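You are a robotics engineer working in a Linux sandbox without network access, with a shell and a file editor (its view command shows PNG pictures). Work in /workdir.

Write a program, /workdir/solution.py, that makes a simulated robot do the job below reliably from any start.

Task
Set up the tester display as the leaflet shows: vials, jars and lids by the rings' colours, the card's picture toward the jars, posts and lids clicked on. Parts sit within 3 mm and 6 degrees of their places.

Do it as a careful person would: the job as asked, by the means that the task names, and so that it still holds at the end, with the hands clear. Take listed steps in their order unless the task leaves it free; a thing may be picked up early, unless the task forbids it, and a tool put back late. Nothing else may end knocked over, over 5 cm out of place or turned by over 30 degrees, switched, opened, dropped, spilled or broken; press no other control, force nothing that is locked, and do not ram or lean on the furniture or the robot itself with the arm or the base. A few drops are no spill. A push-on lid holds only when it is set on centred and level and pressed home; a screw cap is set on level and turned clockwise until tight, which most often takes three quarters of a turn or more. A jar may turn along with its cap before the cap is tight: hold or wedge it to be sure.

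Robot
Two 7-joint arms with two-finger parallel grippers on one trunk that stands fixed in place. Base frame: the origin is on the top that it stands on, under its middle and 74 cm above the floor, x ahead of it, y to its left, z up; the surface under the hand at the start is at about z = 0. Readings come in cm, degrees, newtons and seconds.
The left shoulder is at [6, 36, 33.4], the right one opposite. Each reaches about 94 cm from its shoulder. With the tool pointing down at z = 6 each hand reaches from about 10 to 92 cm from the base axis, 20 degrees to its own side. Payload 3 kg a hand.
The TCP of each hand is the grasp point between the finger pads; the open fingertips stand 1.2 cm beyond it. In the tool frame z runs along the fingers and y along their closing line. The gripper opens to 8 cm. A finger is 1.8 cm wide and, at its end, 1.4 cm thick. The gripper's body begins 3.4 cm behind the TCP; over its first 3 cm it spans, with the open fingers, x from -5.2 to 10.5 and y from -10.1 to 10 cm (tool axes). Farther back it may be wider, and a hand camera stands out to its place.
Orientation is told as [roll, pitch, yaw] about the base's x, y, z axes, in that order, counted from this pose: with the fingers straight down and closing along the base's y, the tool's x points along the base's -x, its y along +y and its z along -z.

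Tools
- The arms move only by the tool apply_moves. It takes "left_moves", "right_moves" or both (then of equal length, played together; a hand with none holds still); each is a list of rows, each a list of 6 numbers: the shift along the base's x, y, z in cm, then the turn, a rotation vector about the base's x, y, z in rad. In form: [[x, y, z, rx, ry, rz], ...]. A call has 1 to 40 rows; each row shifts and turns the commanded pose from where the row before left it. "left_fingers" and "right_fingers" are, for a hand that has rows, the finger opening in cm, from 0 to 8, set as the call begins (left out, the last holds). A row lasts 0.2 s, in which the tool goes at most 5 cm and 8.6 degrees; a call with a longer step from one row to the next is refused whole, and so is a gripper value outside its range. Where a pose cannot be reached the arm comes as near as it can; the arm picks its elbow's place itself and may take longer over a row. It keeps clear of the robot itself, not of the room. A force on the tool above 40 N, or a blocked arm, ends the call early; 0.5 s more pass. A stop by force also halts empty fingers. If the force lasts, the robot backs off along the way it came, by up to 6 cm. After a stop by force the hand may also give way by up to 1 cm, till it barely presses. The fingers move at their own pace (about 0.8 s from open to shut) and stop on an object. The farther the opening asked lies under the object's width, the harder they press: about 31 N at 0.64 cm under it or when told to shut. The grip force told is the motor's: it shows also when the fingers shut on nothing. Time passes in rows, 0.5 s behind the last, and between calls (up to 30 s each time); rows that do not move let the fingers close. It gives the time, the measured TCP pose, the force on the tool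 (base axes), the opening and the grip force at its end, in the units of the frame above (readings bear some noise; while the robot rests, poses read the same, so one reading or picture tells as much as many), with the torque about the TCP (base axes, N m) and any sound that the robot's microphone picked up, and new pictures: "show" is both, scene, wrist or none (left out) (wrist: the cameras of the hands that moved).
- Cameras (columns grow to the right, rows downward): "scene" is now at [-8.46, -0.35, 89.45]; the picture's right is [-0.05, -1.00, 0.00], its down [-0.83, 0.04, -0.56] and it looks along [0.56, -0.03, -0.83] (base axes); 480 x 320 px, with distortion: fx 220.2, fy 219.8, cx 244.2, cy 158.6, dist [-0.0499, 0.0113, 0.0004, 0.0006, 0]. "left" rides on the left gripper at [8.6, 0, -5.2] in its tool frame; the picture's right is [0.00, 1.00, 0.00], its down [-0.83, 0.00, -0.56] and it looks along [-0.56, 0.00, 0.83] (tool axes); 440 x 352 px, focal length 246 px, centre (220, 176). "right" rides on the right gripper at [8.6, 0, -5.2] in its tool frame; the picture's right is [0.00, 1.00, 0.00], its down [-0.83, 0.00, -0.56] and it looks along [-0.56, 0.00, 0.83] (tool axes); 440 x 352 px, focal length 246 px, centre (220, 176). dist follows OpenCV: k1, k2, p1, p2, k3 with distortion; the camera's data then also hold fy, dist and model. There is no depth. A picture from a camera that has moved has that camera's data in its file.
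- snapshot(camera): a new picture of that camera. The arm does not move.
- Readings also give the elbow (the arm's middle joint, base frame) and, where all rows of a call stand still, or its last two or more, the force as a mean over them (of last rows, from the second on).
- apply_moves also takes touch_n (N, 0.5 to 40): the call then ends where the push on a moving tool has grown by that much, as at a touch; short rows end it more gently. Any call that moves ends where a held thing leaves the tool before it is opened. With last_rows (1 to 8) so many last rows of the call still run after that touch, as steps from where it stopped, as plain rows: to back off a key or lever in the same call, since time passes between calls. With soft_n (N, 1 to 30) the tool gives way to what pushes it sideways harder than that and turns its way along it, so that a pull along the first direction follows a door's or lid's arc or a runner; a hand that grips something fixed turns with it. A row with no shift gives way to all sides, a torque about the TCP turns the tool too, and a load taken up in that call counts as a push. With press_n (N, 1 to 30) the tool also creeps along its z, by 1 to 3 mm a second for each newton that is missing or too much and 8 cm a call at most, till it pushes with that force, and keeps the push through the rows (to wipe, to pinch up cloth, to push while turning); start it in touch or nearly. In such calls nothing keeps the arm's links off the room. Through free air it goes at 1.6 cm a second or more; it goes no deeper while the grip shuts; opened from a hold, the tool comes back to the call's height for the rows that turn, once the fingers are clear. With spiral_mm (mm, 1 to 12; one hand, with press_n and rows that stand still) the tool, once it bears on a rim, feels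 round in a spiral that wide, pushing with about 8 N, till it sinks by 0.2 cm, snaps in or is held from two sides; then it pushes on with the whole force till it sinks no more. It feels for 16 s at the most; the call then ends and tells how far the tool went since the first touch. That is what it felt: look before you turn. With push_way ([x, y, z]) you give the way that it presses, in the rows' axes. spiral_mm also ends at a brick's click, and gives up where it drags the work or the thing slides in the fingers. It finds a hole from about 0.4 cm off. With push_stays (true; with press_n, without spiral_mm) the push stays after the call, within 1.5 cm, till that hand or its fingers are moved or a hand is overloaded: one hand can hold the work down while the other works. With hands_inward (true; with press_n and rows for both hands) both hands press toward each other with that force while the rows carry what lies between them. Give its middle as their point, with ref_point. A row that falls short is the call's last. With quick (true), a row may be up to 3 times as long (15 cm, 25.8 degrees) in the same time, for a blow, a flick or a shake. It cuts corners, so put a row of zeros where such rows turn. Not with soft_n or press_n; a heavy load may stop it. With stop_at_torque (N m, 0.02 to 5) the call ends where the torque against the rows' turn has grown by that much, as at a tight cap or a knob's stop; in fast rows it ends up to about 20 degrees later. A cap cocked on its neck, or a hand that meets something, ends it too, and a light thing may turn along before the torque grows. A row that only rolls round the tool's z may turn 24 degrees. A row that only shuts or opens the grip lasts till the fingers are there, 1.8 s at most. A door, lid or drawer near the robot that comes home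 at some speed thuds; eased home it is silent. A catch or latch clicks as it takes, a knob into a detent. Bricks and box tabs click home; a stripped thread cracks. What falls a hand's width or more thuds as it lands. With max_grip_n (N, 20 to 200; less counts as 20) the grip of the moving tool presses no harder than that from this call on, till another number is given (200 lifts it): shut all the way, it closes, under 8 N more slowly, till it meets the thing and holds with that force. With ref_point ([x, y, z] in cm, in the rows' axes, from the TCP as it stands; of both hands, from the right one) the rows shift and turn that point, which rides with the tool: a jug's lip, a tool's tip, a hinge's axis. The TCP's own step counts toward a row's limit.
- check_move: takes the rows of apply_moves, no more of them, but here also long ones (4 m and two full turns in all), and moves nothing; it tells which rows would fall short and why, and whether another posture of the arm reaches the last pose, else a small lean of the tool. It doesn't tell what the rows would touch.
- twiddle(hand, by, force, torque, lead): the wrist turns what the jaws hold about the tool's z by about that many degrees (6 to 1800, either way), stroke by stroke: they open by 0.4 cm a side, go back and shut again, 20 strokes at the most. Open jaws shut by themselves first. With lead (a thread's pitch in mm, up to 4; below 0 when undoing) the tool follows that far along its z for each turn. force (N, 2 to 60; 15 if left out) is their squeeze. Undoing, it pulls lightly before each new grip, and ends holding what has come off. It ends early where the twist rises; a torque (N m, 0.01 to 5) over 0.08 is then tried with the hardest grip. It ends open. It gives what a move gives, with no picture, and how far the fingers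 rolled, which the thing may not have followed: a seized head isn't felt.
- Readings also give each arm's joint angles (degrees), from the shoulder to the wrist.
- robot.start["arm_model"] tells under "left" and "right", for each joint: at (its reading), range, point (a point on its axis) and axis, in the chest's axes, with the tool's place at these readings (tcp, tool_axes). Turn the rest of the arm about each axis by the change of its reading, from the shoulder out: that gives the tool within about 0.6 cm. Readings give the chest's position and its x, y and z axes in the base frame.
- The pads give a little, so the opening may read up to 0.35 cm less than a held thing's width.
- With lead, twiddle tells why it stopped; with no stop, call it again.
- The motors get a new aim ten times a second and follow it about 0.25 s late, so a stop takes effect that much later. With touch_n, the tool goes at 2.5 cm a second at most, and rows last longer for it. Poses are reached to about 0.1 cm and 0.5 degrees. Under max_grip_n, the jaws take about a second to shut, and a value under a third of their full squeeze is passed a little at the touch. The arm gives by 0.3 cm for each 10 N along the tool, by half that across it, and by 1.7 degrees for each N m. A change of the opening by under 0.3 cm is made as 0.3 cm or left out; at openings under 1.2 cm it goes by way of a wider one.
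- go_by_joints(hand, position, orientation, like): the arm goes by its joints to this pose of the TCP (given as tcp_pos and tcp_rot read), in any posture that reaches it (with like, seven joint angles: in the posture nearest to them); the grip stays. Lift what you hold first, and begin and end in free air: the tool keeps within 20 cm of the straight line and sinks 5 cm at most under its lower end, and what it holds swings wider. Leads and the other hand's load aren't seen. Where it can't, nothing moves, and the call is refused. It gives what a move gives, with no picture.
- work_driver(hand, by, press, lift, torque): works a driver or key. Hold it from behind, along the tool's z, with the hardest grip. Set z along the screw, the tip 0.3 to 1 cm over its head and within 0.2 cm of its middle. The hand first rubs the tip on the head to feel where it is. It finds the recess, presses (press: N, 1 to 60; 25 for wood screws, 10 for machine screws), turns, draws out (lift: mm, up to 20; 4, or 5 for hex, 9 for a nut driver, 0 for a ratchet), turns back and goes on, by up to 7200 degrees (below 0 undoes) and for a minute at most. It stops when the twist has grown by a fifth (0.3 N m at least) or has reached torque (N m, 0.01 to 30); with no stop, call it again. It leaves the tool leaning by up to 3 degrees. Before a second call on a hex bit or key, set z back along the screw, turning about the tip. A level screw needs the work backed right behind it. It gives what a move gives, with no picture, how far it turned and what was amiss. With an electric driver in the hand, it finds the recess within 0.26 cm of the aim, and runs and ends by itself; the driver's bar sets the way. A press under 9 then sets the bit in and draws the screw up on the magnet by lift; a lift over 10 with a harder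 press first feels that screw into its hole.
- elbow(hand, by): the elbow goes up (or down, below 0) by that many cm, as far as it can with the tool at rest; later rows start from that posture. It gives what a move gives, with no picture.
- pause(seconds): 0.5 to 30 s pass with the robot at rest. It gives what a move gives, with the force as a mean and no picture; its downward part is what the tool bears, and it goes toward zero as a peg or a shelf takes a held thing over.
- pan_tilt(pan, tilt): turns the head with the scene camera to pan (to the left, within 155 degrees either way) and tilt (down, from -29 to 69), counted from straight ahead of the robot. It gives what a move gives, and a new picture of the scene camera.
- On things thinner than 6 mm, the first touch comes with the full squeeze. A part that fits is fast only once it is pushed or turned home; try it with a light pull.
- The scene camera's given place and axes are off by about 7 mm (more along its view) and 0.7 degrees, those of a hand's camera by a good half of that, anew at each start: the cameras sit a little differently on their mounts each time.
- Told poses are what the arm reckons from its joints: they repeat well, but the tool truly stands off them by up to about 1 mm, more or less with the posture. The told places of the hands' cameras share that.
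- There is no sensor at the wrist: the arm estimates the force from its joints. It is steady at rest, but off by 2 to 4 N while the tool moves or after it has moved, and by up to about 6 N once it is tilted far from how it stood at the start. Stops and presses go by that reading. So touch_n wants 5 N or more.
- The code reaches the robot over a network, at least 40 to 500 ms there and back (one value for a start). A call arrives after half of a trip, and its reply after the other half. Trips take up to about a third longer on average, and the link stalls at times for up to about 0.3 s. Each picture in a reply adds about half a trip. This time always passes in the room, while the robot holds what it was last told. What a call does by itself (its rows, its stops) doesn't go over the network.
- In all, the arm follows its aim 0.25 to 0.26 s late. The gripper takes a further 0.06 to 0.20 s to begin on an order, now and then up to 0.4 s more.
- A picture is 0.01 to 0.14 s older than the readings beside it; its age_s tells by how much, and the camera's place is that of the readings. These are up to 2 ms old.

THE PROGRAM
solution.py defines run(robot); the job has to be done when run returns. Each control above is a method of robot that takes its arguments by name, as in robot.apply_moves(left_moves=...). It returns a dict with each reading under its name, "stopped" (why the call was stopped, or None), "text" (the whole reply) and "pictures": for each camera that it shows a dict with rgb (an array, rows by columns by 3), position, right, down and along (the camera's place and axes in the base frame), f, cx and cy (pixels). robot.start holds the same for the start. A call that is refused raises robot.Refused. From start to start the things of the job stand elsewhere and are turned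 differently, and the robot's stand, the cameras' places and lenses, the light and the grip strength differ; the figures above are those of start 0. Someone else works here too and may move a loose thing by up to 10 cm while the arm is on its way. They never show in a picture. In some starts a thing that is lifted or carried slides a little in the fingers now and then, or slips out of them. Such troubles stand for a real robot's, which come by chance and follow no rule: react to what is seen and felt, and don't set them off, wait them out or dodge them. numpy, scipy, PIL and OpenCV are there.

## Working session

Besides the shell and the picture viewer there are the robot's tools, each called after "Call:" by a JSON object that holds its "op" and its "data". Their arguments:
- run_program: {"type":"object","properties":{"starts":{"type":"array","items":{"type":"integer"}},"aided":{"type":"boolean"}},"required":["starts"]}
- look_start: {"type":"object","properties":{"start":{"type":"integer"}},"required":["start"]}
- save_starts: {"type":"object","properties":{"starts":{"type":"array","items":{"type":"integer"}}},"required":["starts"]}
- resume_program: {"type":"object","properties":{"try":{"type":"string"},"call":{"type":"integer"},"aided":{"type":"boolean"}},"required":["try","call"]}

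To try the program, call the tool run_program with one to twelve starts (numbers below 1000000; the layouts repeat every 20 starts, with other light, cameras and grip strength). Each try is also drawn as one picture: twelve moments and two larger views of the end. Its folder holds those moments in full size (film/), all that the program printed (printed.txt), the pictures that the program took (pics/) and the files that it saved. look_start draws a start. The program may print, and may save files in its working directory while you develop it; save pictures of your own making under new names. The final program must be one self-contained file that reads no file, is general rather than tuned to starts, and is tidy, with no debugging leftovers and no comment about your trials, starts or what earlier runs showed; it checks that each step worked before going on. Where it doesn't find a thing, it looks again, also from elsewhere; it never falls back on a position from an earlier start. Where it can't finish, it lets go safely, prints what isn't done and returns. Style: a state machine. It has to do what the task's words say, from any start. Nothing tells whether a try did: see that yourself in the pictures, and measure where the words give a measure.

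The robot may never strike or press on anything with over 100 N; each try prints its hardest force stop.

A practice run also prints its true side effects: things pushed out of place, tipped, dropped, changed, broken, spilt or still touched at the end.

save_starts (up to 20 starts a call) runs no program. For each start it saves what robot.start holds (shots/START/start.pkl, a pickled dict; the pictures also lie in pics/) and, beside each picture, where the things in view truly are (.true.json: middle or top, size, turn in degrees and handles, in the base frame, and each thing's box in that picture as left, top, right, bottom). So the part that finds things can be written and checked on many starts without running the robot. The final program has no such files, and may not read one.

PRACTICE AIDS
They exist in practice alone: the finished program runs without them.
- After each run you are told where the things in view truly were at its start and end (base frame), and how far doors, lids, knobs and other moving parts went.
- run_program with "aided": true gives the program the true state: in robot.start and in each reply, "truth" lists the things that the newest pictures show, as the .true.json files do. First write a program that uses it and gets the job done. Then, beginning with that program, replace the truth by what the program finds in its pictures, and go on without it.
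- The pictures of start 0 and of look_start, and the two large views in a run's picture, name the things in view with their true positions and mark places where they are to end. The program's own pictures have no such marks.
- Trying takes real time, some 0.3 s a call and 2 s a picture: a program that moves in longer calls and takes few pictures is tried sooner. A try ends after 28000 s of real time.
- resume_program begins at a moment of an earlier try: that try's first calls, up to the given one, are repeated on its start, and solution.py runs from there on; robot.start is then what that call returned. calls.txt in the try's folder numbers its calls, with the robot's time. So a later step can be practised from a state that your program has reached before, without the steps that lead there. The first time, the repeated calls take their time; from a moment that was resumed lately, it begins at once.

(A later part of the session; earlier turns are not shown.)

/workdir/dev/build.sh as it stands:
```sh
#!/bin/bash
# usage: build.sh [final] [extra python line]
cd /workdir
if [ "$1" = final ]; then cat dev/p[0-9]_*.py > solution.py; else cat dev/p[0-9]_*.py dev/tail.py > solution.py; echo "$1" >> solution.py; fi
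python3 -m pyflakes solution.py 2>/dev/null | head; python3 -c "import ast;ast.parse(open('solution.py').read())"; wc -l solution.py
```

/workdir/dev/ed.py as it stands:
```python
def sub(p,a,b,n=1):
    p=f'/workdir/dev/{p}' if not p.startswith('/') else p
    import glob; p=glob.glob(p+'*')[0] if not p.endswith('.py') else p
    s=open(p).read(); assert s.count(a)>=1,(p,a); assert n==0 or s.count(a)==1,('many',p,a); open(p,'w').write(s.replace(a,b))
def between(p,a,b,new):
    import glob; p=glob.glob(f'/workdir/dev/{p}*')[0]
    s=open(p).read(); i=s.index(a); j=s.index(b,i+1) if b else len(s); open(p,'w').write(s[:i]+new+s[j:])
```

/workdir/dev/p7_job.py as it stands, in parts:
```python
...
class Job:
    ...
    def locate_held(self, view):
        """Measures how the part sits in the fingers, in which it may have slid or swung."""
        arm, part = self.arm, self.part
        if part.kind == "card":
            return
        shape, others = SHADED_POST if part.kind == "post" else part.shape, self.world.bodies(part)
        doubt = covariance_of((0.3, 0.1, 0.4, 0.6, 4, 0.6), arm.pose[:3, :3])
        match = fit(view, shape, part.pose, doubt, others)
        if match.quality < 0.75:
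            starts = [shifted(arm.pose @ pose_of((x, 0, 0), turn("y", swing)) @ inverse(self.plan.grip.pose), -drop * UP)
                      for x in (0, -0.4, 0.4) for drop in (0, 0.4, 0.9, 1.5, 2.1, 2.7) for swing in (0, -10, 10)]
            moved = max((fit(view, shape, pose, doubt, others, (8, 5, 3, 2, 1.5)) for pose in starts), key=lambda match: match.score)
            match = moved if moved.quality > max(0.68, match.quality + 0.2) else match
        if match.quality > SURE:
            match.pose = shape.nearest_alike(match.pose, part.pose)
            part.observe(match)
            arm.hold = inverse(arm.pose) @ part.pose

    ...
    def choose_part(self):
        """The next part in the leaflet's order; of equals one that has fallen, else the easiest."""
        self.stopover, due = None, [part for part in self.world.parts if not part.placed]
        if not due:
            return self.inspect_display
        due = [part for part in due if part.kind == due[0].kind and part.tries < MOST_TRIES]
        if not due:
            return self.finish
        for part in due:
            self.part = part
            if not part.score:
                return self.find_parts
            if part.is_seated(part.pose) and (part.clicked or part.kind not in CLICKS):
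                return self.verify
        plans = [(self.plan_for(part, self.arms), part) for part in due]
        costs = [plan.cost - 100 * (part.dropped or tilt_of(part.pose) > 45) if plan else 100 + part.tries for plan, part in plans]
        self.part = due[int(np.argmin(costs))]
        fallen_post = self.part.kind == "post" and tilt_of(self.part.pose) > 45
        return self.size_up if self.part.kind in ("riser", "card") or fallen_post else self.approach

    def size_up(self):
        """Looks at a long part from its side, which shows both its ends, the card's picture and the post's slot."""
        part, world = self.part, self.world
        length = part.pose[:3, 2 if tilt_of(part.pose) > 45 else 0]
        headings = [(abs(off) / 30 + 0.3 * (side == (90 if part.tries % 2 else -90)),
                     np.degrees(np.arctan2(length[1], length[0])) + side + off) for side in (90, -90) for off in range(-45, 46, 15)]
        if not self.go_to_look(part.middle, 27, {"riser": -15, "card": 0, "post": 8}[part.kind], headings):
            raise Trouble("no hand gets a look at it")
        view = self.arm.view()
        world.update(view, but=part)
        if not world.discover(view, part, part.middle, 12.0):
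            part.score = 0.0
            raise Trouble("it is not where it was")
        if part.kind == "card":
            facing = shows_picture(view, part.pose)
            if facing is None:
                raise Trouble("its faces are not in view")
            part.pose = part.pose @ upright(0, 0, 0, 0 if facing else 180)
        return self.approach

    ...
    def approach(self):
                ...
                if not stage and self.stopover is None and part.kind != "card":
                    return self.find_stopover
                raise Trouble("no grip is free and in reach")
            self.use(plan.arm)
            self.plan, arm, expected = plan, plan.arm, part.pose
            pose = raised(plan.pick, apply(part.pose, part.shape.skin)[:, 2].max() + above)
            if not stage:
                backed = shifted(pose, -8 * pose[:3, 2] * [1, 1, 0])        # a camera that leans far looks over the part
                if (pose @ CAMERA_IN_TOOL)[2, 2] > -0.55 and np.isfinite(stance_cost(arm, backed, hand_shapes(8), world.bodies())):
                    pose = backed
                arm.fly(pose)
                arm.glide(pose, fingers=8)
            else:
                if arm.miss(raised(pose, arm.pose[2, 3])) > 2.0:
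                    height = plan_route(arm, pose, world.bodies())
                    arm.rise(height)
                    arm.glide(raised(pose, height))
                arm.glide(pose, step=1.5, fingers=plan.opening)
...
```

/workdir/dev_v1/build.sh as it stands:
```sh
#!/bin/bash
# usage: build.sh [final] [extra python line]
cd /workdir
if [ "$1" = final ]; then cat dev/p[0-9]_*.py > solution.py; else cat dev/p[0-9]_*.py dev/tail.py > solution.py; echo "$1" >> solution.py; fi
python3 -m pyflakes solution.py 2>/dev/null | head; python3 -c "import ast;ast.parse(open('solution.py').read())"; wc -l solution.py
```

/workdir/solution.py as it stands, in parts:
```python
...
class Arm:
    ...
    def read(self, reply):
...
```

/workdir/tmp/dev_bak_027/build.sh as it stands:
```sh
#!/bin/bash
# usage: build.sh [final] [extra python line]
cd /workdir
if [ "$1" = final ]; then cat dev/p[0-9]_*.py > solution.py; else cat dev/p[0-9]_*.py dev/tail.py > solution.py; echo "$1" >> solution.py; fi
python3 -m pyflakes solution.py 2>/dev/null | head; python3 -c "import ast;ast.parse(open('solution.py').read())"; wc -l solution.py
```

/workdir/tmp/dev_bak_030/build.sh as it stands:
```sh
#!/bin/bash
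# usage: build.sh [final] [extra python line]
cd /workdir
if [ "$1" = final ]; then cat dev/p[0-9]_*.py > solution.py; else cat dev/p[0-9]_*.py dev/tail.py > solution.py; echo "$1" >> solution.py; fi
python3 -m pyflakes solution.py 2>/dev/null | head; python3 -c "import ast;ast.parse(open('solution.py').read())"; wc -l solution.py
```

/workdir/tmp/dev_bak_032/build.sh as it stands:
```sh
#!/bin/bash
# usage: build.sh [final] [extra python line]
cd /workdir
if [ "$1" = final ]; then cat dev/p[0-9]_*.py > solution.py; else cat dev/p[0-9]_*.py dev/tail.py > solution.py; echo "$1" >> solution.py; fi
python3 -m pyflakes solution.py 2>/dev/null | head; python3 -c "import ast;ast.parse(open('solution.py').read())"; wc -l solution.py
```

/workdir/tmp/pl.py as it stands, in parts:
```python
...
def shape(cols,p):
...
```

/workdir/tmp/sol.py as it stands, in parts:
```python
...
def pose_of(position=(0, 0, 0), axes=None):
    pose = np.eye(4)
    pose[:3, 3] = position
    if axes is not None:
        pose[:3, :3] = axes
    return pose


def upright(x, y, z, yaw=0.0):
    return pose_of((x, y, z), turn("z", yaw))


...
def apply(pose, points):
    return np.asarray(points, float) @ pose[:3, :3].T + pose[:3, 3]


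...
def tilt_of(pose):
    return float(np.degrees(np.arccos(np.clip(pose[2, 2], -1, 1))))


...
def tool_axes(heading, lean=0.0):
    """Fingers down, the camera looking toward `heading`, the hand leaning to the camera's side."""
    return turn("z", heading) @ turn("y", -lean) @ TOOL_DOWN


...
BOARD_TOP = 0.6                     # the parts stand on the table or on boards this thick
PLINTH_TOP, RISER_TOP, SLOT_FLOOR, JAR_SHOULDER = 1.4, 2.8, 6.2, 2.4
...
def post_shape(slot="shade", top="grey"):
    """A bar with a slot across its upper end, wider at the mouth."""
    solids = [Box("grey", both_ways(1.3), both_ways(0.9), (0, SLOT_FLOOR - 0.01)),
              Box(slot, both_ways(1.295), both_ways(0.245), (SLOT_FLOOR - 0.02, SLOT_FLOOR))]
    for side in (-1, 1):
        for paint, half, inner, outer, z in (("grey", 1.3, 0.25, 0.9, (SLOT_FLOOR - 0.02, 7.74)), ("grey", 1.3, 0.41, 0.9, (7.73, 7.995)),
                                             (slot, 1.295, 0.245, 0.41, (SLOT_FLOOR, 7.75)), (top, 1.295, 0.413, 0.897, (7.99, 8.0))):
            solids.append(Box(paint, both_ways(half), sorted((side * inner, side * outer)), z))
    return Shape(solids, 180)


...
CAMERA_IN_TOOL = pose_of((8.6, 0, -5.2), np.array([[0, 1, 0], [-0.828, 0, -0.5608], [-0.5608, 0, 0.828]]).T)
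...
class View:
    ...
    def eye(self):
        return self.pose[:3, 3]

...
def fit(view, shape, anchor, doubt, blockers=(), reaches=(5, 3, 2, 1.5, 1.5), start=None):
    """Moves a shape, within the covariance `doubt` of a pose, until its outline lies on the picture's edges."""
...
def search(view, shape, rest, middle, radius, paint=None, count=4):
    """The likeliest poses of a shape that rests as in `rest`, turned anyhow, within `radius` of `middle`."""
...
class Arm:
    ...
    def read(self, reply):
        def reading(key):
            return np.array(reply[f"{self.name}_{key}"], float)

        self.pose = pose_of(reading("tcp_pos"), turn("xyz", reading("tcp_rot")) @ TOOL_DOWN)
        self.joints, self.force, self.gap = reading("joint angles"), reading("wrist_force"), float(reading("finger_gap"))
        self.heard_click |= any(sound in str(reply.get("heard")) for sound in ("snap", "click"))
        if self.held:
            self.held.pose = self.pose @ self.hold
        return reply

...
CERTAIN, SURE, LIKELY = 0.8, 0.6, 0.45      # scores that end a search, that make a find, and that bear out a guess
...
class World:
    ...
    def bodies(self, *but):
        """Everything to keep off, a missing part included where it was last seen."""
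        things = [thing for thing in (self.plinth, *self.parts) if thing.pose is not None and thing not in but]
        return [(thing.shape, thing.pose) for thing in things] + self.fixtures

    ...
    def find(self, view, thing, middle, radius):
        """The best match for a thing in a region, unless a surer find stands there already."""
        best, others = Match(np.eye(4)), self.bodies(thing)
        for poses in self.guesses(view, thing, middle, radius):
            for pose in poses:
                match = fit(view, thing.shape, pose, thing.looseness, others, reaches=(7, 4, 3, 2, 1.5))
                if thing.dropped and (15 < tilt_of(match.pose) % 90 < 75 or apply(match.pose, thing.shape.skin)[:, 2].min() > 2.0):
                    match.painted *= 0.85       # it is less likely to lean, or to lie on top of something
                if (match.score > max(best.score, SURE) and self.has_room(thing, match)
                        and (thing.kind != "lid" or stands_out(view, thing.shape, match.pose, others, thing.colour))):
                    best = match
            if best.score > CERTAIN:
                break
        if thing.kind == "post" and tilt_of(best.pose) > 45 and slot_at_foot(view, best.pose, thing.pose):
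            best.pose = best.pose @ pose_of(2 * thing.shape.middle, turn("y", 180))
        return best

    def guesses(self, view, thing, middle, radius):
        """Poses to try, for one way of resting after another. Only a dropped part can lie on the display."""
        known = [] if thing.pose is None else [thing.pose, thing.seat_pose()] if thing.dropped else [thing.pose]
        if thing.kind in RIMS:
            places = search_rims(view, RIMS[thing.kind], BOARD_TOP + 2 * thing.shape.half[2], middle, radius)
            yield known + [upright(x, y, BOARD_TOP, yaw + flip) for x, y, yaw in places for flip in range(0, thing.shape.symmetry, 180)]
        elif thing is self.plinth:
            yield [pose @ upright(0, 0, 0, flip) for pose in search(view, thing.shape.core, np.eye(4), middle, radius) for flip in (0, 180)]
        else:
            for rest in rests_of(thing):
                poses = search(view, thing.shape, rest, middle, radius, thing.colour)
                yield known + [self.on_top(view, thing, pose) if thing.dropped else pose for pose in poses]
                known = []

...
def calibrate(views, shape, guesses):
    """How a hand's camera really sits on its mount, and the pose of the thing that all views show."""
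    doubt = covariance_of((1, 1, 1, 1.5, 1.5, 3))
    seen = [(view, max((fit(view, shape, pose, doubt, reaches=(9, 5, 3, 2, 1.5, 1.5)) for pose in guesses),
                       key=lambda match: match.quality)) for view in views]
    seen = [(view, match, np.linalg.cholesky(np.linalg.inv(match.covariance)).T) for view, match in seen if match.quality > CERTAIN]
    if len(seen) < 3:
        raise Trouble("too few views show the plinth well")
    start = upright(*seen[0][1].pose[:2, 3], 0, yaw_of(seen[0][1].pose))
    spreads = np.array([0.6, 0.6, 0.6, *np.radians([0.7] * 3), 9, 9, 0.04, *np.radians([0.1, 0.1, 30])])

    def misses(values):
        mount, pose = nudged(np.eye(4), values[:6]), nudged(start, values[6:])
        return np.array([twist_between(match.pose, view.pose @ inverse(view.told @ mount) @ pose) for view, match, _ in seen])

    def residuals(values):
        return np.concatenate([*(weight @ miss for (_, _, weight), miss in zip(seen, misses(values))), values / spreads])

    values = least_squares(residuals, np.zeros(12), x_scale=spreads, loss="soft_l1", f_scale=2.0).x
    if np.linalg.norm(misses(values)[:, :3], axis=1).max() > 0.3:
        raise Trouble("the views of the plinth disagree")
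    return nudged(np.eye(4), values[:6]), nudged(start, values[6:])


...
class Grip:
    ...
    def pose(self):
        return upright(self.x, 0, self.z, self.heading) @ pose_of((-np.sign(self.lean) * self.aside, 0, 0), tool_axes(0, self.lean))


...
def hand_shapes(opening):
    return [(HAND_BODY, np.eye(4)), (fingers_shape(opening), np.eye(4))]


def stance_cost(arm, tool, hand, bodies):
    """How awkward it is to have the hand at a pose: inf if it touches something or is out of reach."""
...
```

View /workdir/runs/037_start41/film.png

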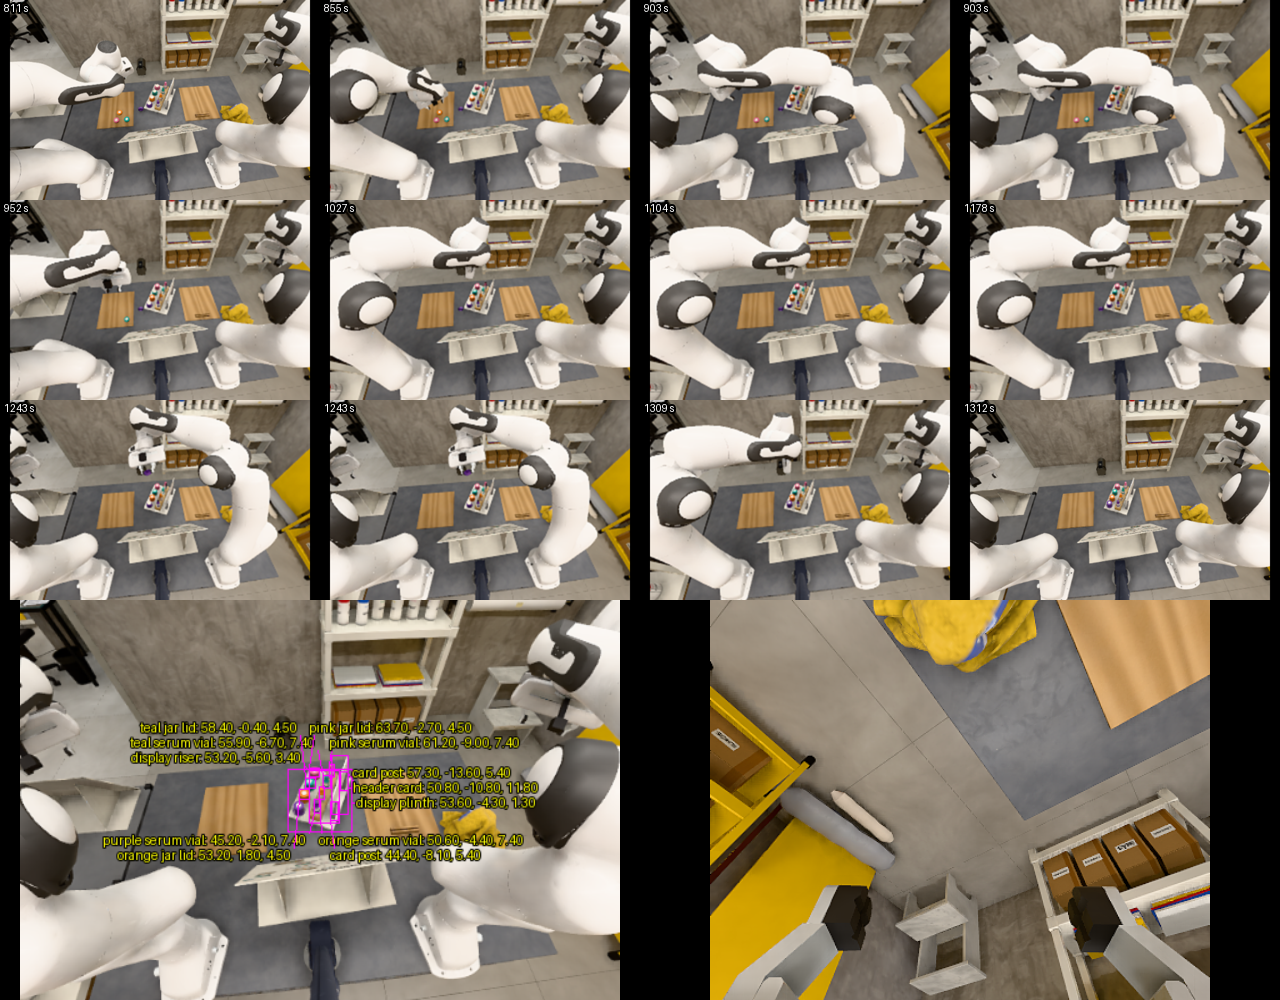

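```bash
cd /workdir/runs; for s in "58 teal jar" "47 orange vial"; do set -- $s; echo "--- $s"; grep -B3 "FORCED DROP $2 $3" 034_start$1/log.txt | cut -c1-150; awk "/FORCED DROP $2 $3/{f=1} f" 034_start$1/log.txt | grep "find .* $2 $3\|match .* $2 $3" | cut -c1-130 | head -5; done; echo; grep -B14 -A12 "TROUBLE align teal vial" 034_start43/log.txt | cut -c1-200
```

```text
--- 58 teal jar
[362   656s r 821]     apply r 7  [35.19, 29.15, 18.37] [-0.1, -7.9, 26.8] F [0.2, 1.5, -0.5] g 3.68 J [56, 36, 13, 92, -17, 48, 50] ez 54.4  
[363   657s r 822]     apply r 3 {'right_fingers': 4.68} [37.09, 20.87, 18.34] [-0.2, -8.1, 23.2] F [-0.4, 2.8, 0.5] g 4.67 J [51, 25, 12, 110, -16, 4
[364   658s r 824]     apply r 1 {'right_fingers': 0.0} [37.08, 20.91, 18.31] [-0.3, -8.0, 23.2] F [-0.5, 2.6, 0.4] g 0.0 J [51, 25, 12, 109, -16, 41,
[364   658s r 824] FORCED DROP teal jar 7 16
[370   668s r 835]   find 86 teal jar q0.71 v1.00 (42.39,5.00,3.38) y2.5 t92.7
[370   668s r 838]   find 86 teal jar q0.71 v1.00 (42.39,5.00,3.38) y2.5 t92.7
[375   682s r 854]   match 87 teal jar q0.62 v0.97 (43.04,5.14,2.91) y103.3 t88.4 d [ 0.66  0.14 -0.47]
[375   682s r 856]   find 87 teal jar q0.00 v0.00 
[380   719s r 953]   match 88 teal jar q0.66 v1.00 (42.86,5.23,3.18) y122.1 t93.3 d [-0.18  0.09  0.27]
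--- 47 orange vial
[263   471s r 553]     apply l 6  [58.46, -26.45, 24.48] [-0.1, -9.9, -59.6] F [0.5, 0.1, 0.2] g 2.1 J [48, 53, 3, 53, -1, 65, -10] ez 45.81  
[264   472s r 554]     apply l 3 {'left_fingers': 3.1} [55.63, -18.3, 24.47] [0.1, -10.2, -64.4] F [0.1, 0.5, -0.1] g 3.09 J [45, 33, 3, 87, 2, 50, -1
[265   474s r 555]     apply l 1 {'left_fingers': 0.0} [55.63, -18.31, 24.46] [0.1, -10.1, -64.4] F [-0.1, 0.6, -0.2] g 0.0 J [45, 33, 3, 87, 2, 50, -
[265   474s r 555] FORCED DROP orange vial 6 15
[272   486s r 565]   find 60 orange vial q0.00 v0.00 
[278   496s r 577]   find 62 orange vial q0.00 v0.00 
[283   506s r 585]   find 63 orange vial q0.00 v0.00 
[287   513s r 593]   find 64 orange vial q0.00 v0.00 
[292   522s r 602]   find 65 orange vial q0.00 v0.00 

[344   705s r 881]   match 79 riser q0.89 v0.59 (53.92,-7.41,1.35) y177.3 t0.1 d [ 0.01 -0.    0.01]
[345   712s r 889]     apply r 23 {'touch_n': 15} [56.87, -7.62, 13.76] [-0.7, 38.9, 89.6] F [-0.6, -1.9, -1.0] g 1.43 J [25, 35, 16, 99, -39, 79, -31] ez 54.59  
[346   712s r 890]     pic 80 right
[346   712s r 890]   held teal vial q0.86 v0.55 meas [-0.16 -0.03  0.08 -0.1   0.57 -0.09] sd [0.15 0.08 0.13 0.85 0.77 0.88] used [-0.08 -0.01  0.04 -0.05  0.29 -0.04]
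[346   712s r 890]   match 80 plinth q1.00 v0.27 (54.00,-6.06,-0.09) y177.2 t0.2 d [ 0.01 -0.02  0.01]
[346   712s r 890]   match 80 riser q0.68 v0.62 (53.92,-7.42,1.37) y177.3 t0.2 d [-0.01  0.02  0.02]
[347   714s r 893]     apply r 4 {'touch_n': 15} [56.87, -7.67, 12.2] [-0.7, 38.9, 89.5] F [-0.3, -0.9, -1.5] g 1.43 J [25, 37, 16, 99, -40, 78, -30] ez 53.9  
[348   714s r 893]     pic 81 right
[348   714s r 896]   held teal vial q0.90 v0.56 meas [ 0.81 -0.06 -1.49  0.89 -9.64  0.82] sd [0.15 0.08 0.18 0.87 1.16 0.83] used [ 0.81 -0.06 -1.49  0.89 -9.64  0.82]
[348   714s r 896]   match 81 plinth q0.99 v0.22 (54.02,-6.07,-0.05) y177.2 t0.3 d [ 0.02 -0.01  0.03]
[348   714s r 897]   match 81 riser q0.70 v0.63 (53.93,-7.43,1.40) y177.3 t0.2 d [-0.    0.   -0.01]
[349   717s r 900]     apply r 1  [56.87, -7.73, 14.19] [-0.3, 38.7, 89.9] F [-0.7, -0.7, -0.2] g 1.43 J [24, 35, 16, 99, -39, 79, -32] ez 54.82  
[350   718s r 901]     apply r 2  [56.96, -7.3, 14.19] [1.4, 48.3, 90.8] F [0.2, -0.9, -1.2] g 1.43 J [29, 40, 14, 91, -41, 90, -32] ez 52.19  
[351   721s r 905]     apply r 8 {'touch_n': 15} [57.02, -7.23, 11.25] [1.2, 48.2, 90.7] F [-1.0, 0.7, 1.0] g 1.43 J [30, 44, 13, 90, -42, 88, -30] ez 50.8 STOP stopped in row 8 (right hand): the forc
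[351   721s r 905] !! TROUBLE align teal vial the right hand was stopped: stopped in row 8 (right hand): the force on the tool changed by as much as was asked; the commanded pose now lies on the row's
[351   721s r 905] == recover teal vial h2.81 off [ 0.03 -0.  ]
[352   722s r 906]     apply r 1  [56.93, -7.24, 11.24] [1.3, 48.3, 90.8] F [-0.7, 0.5, -1.0] g 1.43 J [30, 43, 14, 91, -42, 88, -30] ez 50.8  
[352   722s r 906] == draw_back teal vial 
[353   724s r 909]     apply r 8  [56.92, -7.25, 18.98] [1.4, 48.2, 90.8] F [-0.7, -1.2, -1.8] g 1.43 J [29, 36, 14, 91, -40, 93, -34] ez 54.2  
[354   724s r 910]     pic 82 right
[354   724s r 914]   held teal vial q0.97 v0.56 meas [-0.73  0.07  1.52 -1.02 11.04 -0.94] sd [0.15 0.08 0.13 0.84 0.78 0.88] used [-0.73  0.07  1.52 -1.02 11.04 -0.94]
[354   724s r 914]   match 82 plinth q1.00 v0.23 (53.97,-6.02,-0.13) y177.2 t0.1 d [-0.04  0.05 -0.08]
[354   724s r 915]   match 82 riser q0.90 v0.42 (53.88,-7.43,1.33) y177.2 t0.3 d [-0.02 -0.05  0.01]
[354   724s r 915] == carry teal vial 
[355   727s r 919]     apply r 2  [56.95, -7.27, 24.9] [1.7, 48.4, 91.0] F [-1.5, -0.7, -1.1] g 1.43 J [30, 32, 15, 89, -39, 98, -38] ez 56.09  
[356   729s r 921]     apply r 6  [56.76, -7.69, 25.0] [-0.3, 37.8, 59.5] F [-0.1, 0.3, 0.5] g 1.43 J [25, 33, 13, 83, -20, 100, -19] ez 55.5  
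[356   729s r 921] == align teal vial 
```

```bash
cd /workdir/dev && ./build.sh final && cd .. && awk 'length>130{print FILENAME":"FNR": "length}' dev/p[0-9]_*.py; python3 - <<'E'
import ast,re,collections
src=open('/workdir/solution.py').read(); t=ast.parse(src)
names=set()
for n in ast.walk(t):
    if isinstance(n,(ast.FunctionDef,ast.ClassDef)): names.add(n.name)
for n in t.body:
    if isinstance(n,ast.Assign):
        for x in ast.walk(n.targets[0]):
            if isinstance(x,ast.Name): names.add(x.id)
    if isinstance(n,(ast.Import,ast.ImportFrom)):
        for a in n.names: names.add(a.asname or a.name)
attrs={n.attr for n in ast.walk(t) if isinstance(n,ast.Attribute) and isinstance(n.ctx,ast.Store)}
loads={n.attr for n in ast.walk(t) if isinstance(n,ast.Attribute) and isinstance(n.ctx,ast.Load)}
print('unused',[n for n in names if len(re.findall(r'\b'+n+r'\b',src))<2], 'attrs',attrs-loads)
E
sed -n 1,32p solution.py
```

```text
2083 solution.py
dev/p2_parts.py:32: 138
dev/p2_parts.py:33: 134
dev/p5_world.py:156: 131
dev/p5_world.py:172: 136
dev/p5_world.py:174: 140
dev/p5_world.py:317: 132
dev/p6_plan.py:19: 132
dev/p7_job.py:112: 133
dev/p7_job.py:250: 131
dev/p7_job.py:260: 132
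dev/p7_job.py:310: 131
unused ['__str__'] attrs {'force'}
"""Sets up the tester display in the leaflet's order: posts, riser, card, vials, jars, lids.

Lengths are in cm and angles in degrees. A pose is a 4 x 4 matrix in the base frame. A part's
own frame has its origin in the middle of its underside, z up and x along its length.
"""
from copy import copy
from dataclasses import dataclass
from functools import cache, cached_property
from itertools import product

import cv2
import numpy as np
from scipy.optimize import least_squares, linear_sum_assignment
from scipy.spatial.transform import Rotation

# ------------------------------------------------------------------------------------ poses

UP = np.array([0.0, 0.0, 1.0])
TOOL_DOWN = np.diag([-1.0, 1.0, -1.0])


def turn(axis, degrees):
    return Rotation.from_euler(axis, degrees, degrees=True).as_matrix()


def pose_of(position=(0, 0, 0), axes=None):
    pose = np.eye(4)
    pose[:3, 3] = position
    if axes is not None:
        pose[:3, :3] = axes
    return pose
```

```bash
cd /workdir/dev && python3 - <<'E'
from ed import *
sub('p4','''        self.joints, self.force, self.gap = reading("joint angles"), reading("wrist_force"), float(reading("finger_gap"))''',
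'''        self.joints, self.gap = reading("joint angles"), float(reading("finger_gap"))''')
sub('p2','''        for paint, half, inner, outer, z in (("grey", 1.3, 0.25, 0.9, (SLOT_FLOOR - 0.02, 7.74)), ("grey", 1.3, 0.41, 0.9, (7.73, 7.995)),
                                             (slot, 1.295, 0.245, 0.41, (SLOT_FLOOR, 7.75)), (top, 1.295, 0.413, 0.897, (7.99, 8.0))):
''','''        for paint, half, inner, outer, z in (("grey", 1.3, 0.25, 0.9, (SLOT_FLOOR - 0.02, 7.74)),
                                             ("grey", 1.3, 0.41, 0.9, (7.73, 7.995)),
                                             (slot, 1.295, 0.245, 0.41, (SLOT_FLOOR, 7.75)),
                                             (top, 1.295, 0.413, 0.897, (7.99, 8.0))):
''')
sub('p5','''                if thing.dropped and (15 < tilt_of(match.pose) % 90 < 75 or apply(match.pose, thing.shape.skin)[:, 2].min() > 2.0):
''','''                leans, lowest = 15 < tilt_of(match.pose) % 90 < 75, apply(match.pose, thing.shape.skin)[:, 2].min()
                if thing.dropped and (leans or lowest > 2.0):
''')
sub('p5','''            yield known + [upright(x, y, BOARD_TOP, yaw + flip) for x, y, yaw in places for flip in range(0, thing.shape.symmetry, 180)]
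''','''            flips = range(0, thing.shape.symmetry, 180)
            yield known + [upright(x, y, BOARD_TOP, yaw + flip) for x, y, yaw in places for flip in flips]
''')
sub('p5','''            yield [pose @ upright(0, 0, 0, flip) for pose in search(view, thing.shape.core, np.eye(4), middle, radius) for flip in (0, 180)]
''','''            poses = search(view, thing.shape.core, np.eye(4), middle, radius)
            yield [pose @ upright(0, 0, 0, flip) for pose in poses for flip in (0, 180)]
''')
sub('p5','''    seen = [(view, match, np.linalg.cholesky(np.linalg.inv(match.covariance)).T) for view, match in seen if match.quality > CERTAIN]
''','''    seen = [(view, match, np.linalg.cholesky(np.linalg.inv(match.covariance)).T)
            for view, match in seen if match.quality > CERTAIN]
''')
sub('p6','''        return upright(self.x, 0, self.z, self.heading) @ pose_of((-np.sign(self.lean) * self.aside, 0, 0), tool_axes(0, self.lean))
''','''        leaning = pose_of((-np.sign(self.lean) * self.aside, 0, 0), tool_axes(0, self.lean))
        return upright(self.x, 0, self.z, self.heading) @ leaning
''')
sub('p7','''            moved = max((fit(view, shape, pose, doubt, others, (8, 5, 3, 2, 1.5)) for pose in starts), key=lambda match: match.score)
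''','''            matches = [fit(view, shape, pose, doubt, others, (8, 5, 3, 2, 1.5)) for pose in starts]
            moved = max(matches, key=lambda match: match.score)
''')
sub('p7','''        costs = [plan.cost - 100 * (part.dropped or tilt_of(part.pose) > 45) if plan else 100 + part.tries for plan, part in plans]
''','''        costs = [plan.cost - 100 * (part.dropped or tilt_of(part.pose) > 45) if plan else 100 + part.tries
                 for plan, part in plans]
''')
sub('p7','''        headings = [(abs(off) / 30 + 0.3 * (side == (90 if part.tries % 2 else -90)),
                     np.degrees(np.arctan2(length[1], length[0])) + side + off) for side in (90, -90) for off in range(-45, 46, 15)]
''','''        bearing = np.degrees(np.arctan2(length[1], length[0]))
        headings = [(abs(off) / 30 + 0.3 * (side == (90 if part.tries % 2 else -90)), bearing + side + off)
                    for side in (90, -90) for off in range(-45, 46, 15)]
''')
sub('p7','''                if (pose @ CAMERA_IN_TOOL)[2, 2] > -0.55 and np.isfinite(stance_cost(arm, backed, hand_shapes(8), world.bodies())):
''','''                leans_far = (pose @ CAMERA_IN_TOOL)[2, 2] > -0.55
                if leans_far and np.isfinite(stance_cost(arm, backed, hand_shapes(8), world.bodies())):
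''')
E
grep -n "\.force\b" p*.py tail.py; awk 'length>130{print FILENAME":"FNR": "length}' p[0-9]_*.py; grep -n "find_stopover" p7_job.py; ./build.sh "_DROPS={'lid':(0,9,.75),'jar':(0,6,.6),'vial':(0,5,.4),'post':(0,10,.4),'riser':(0,6,.3)}; _STOP = lambda job, name: job.setbacks > 26"
```

```text
278:    def find_stopover(self):
306:                    return self.find_stopover
2249 solution.py
```

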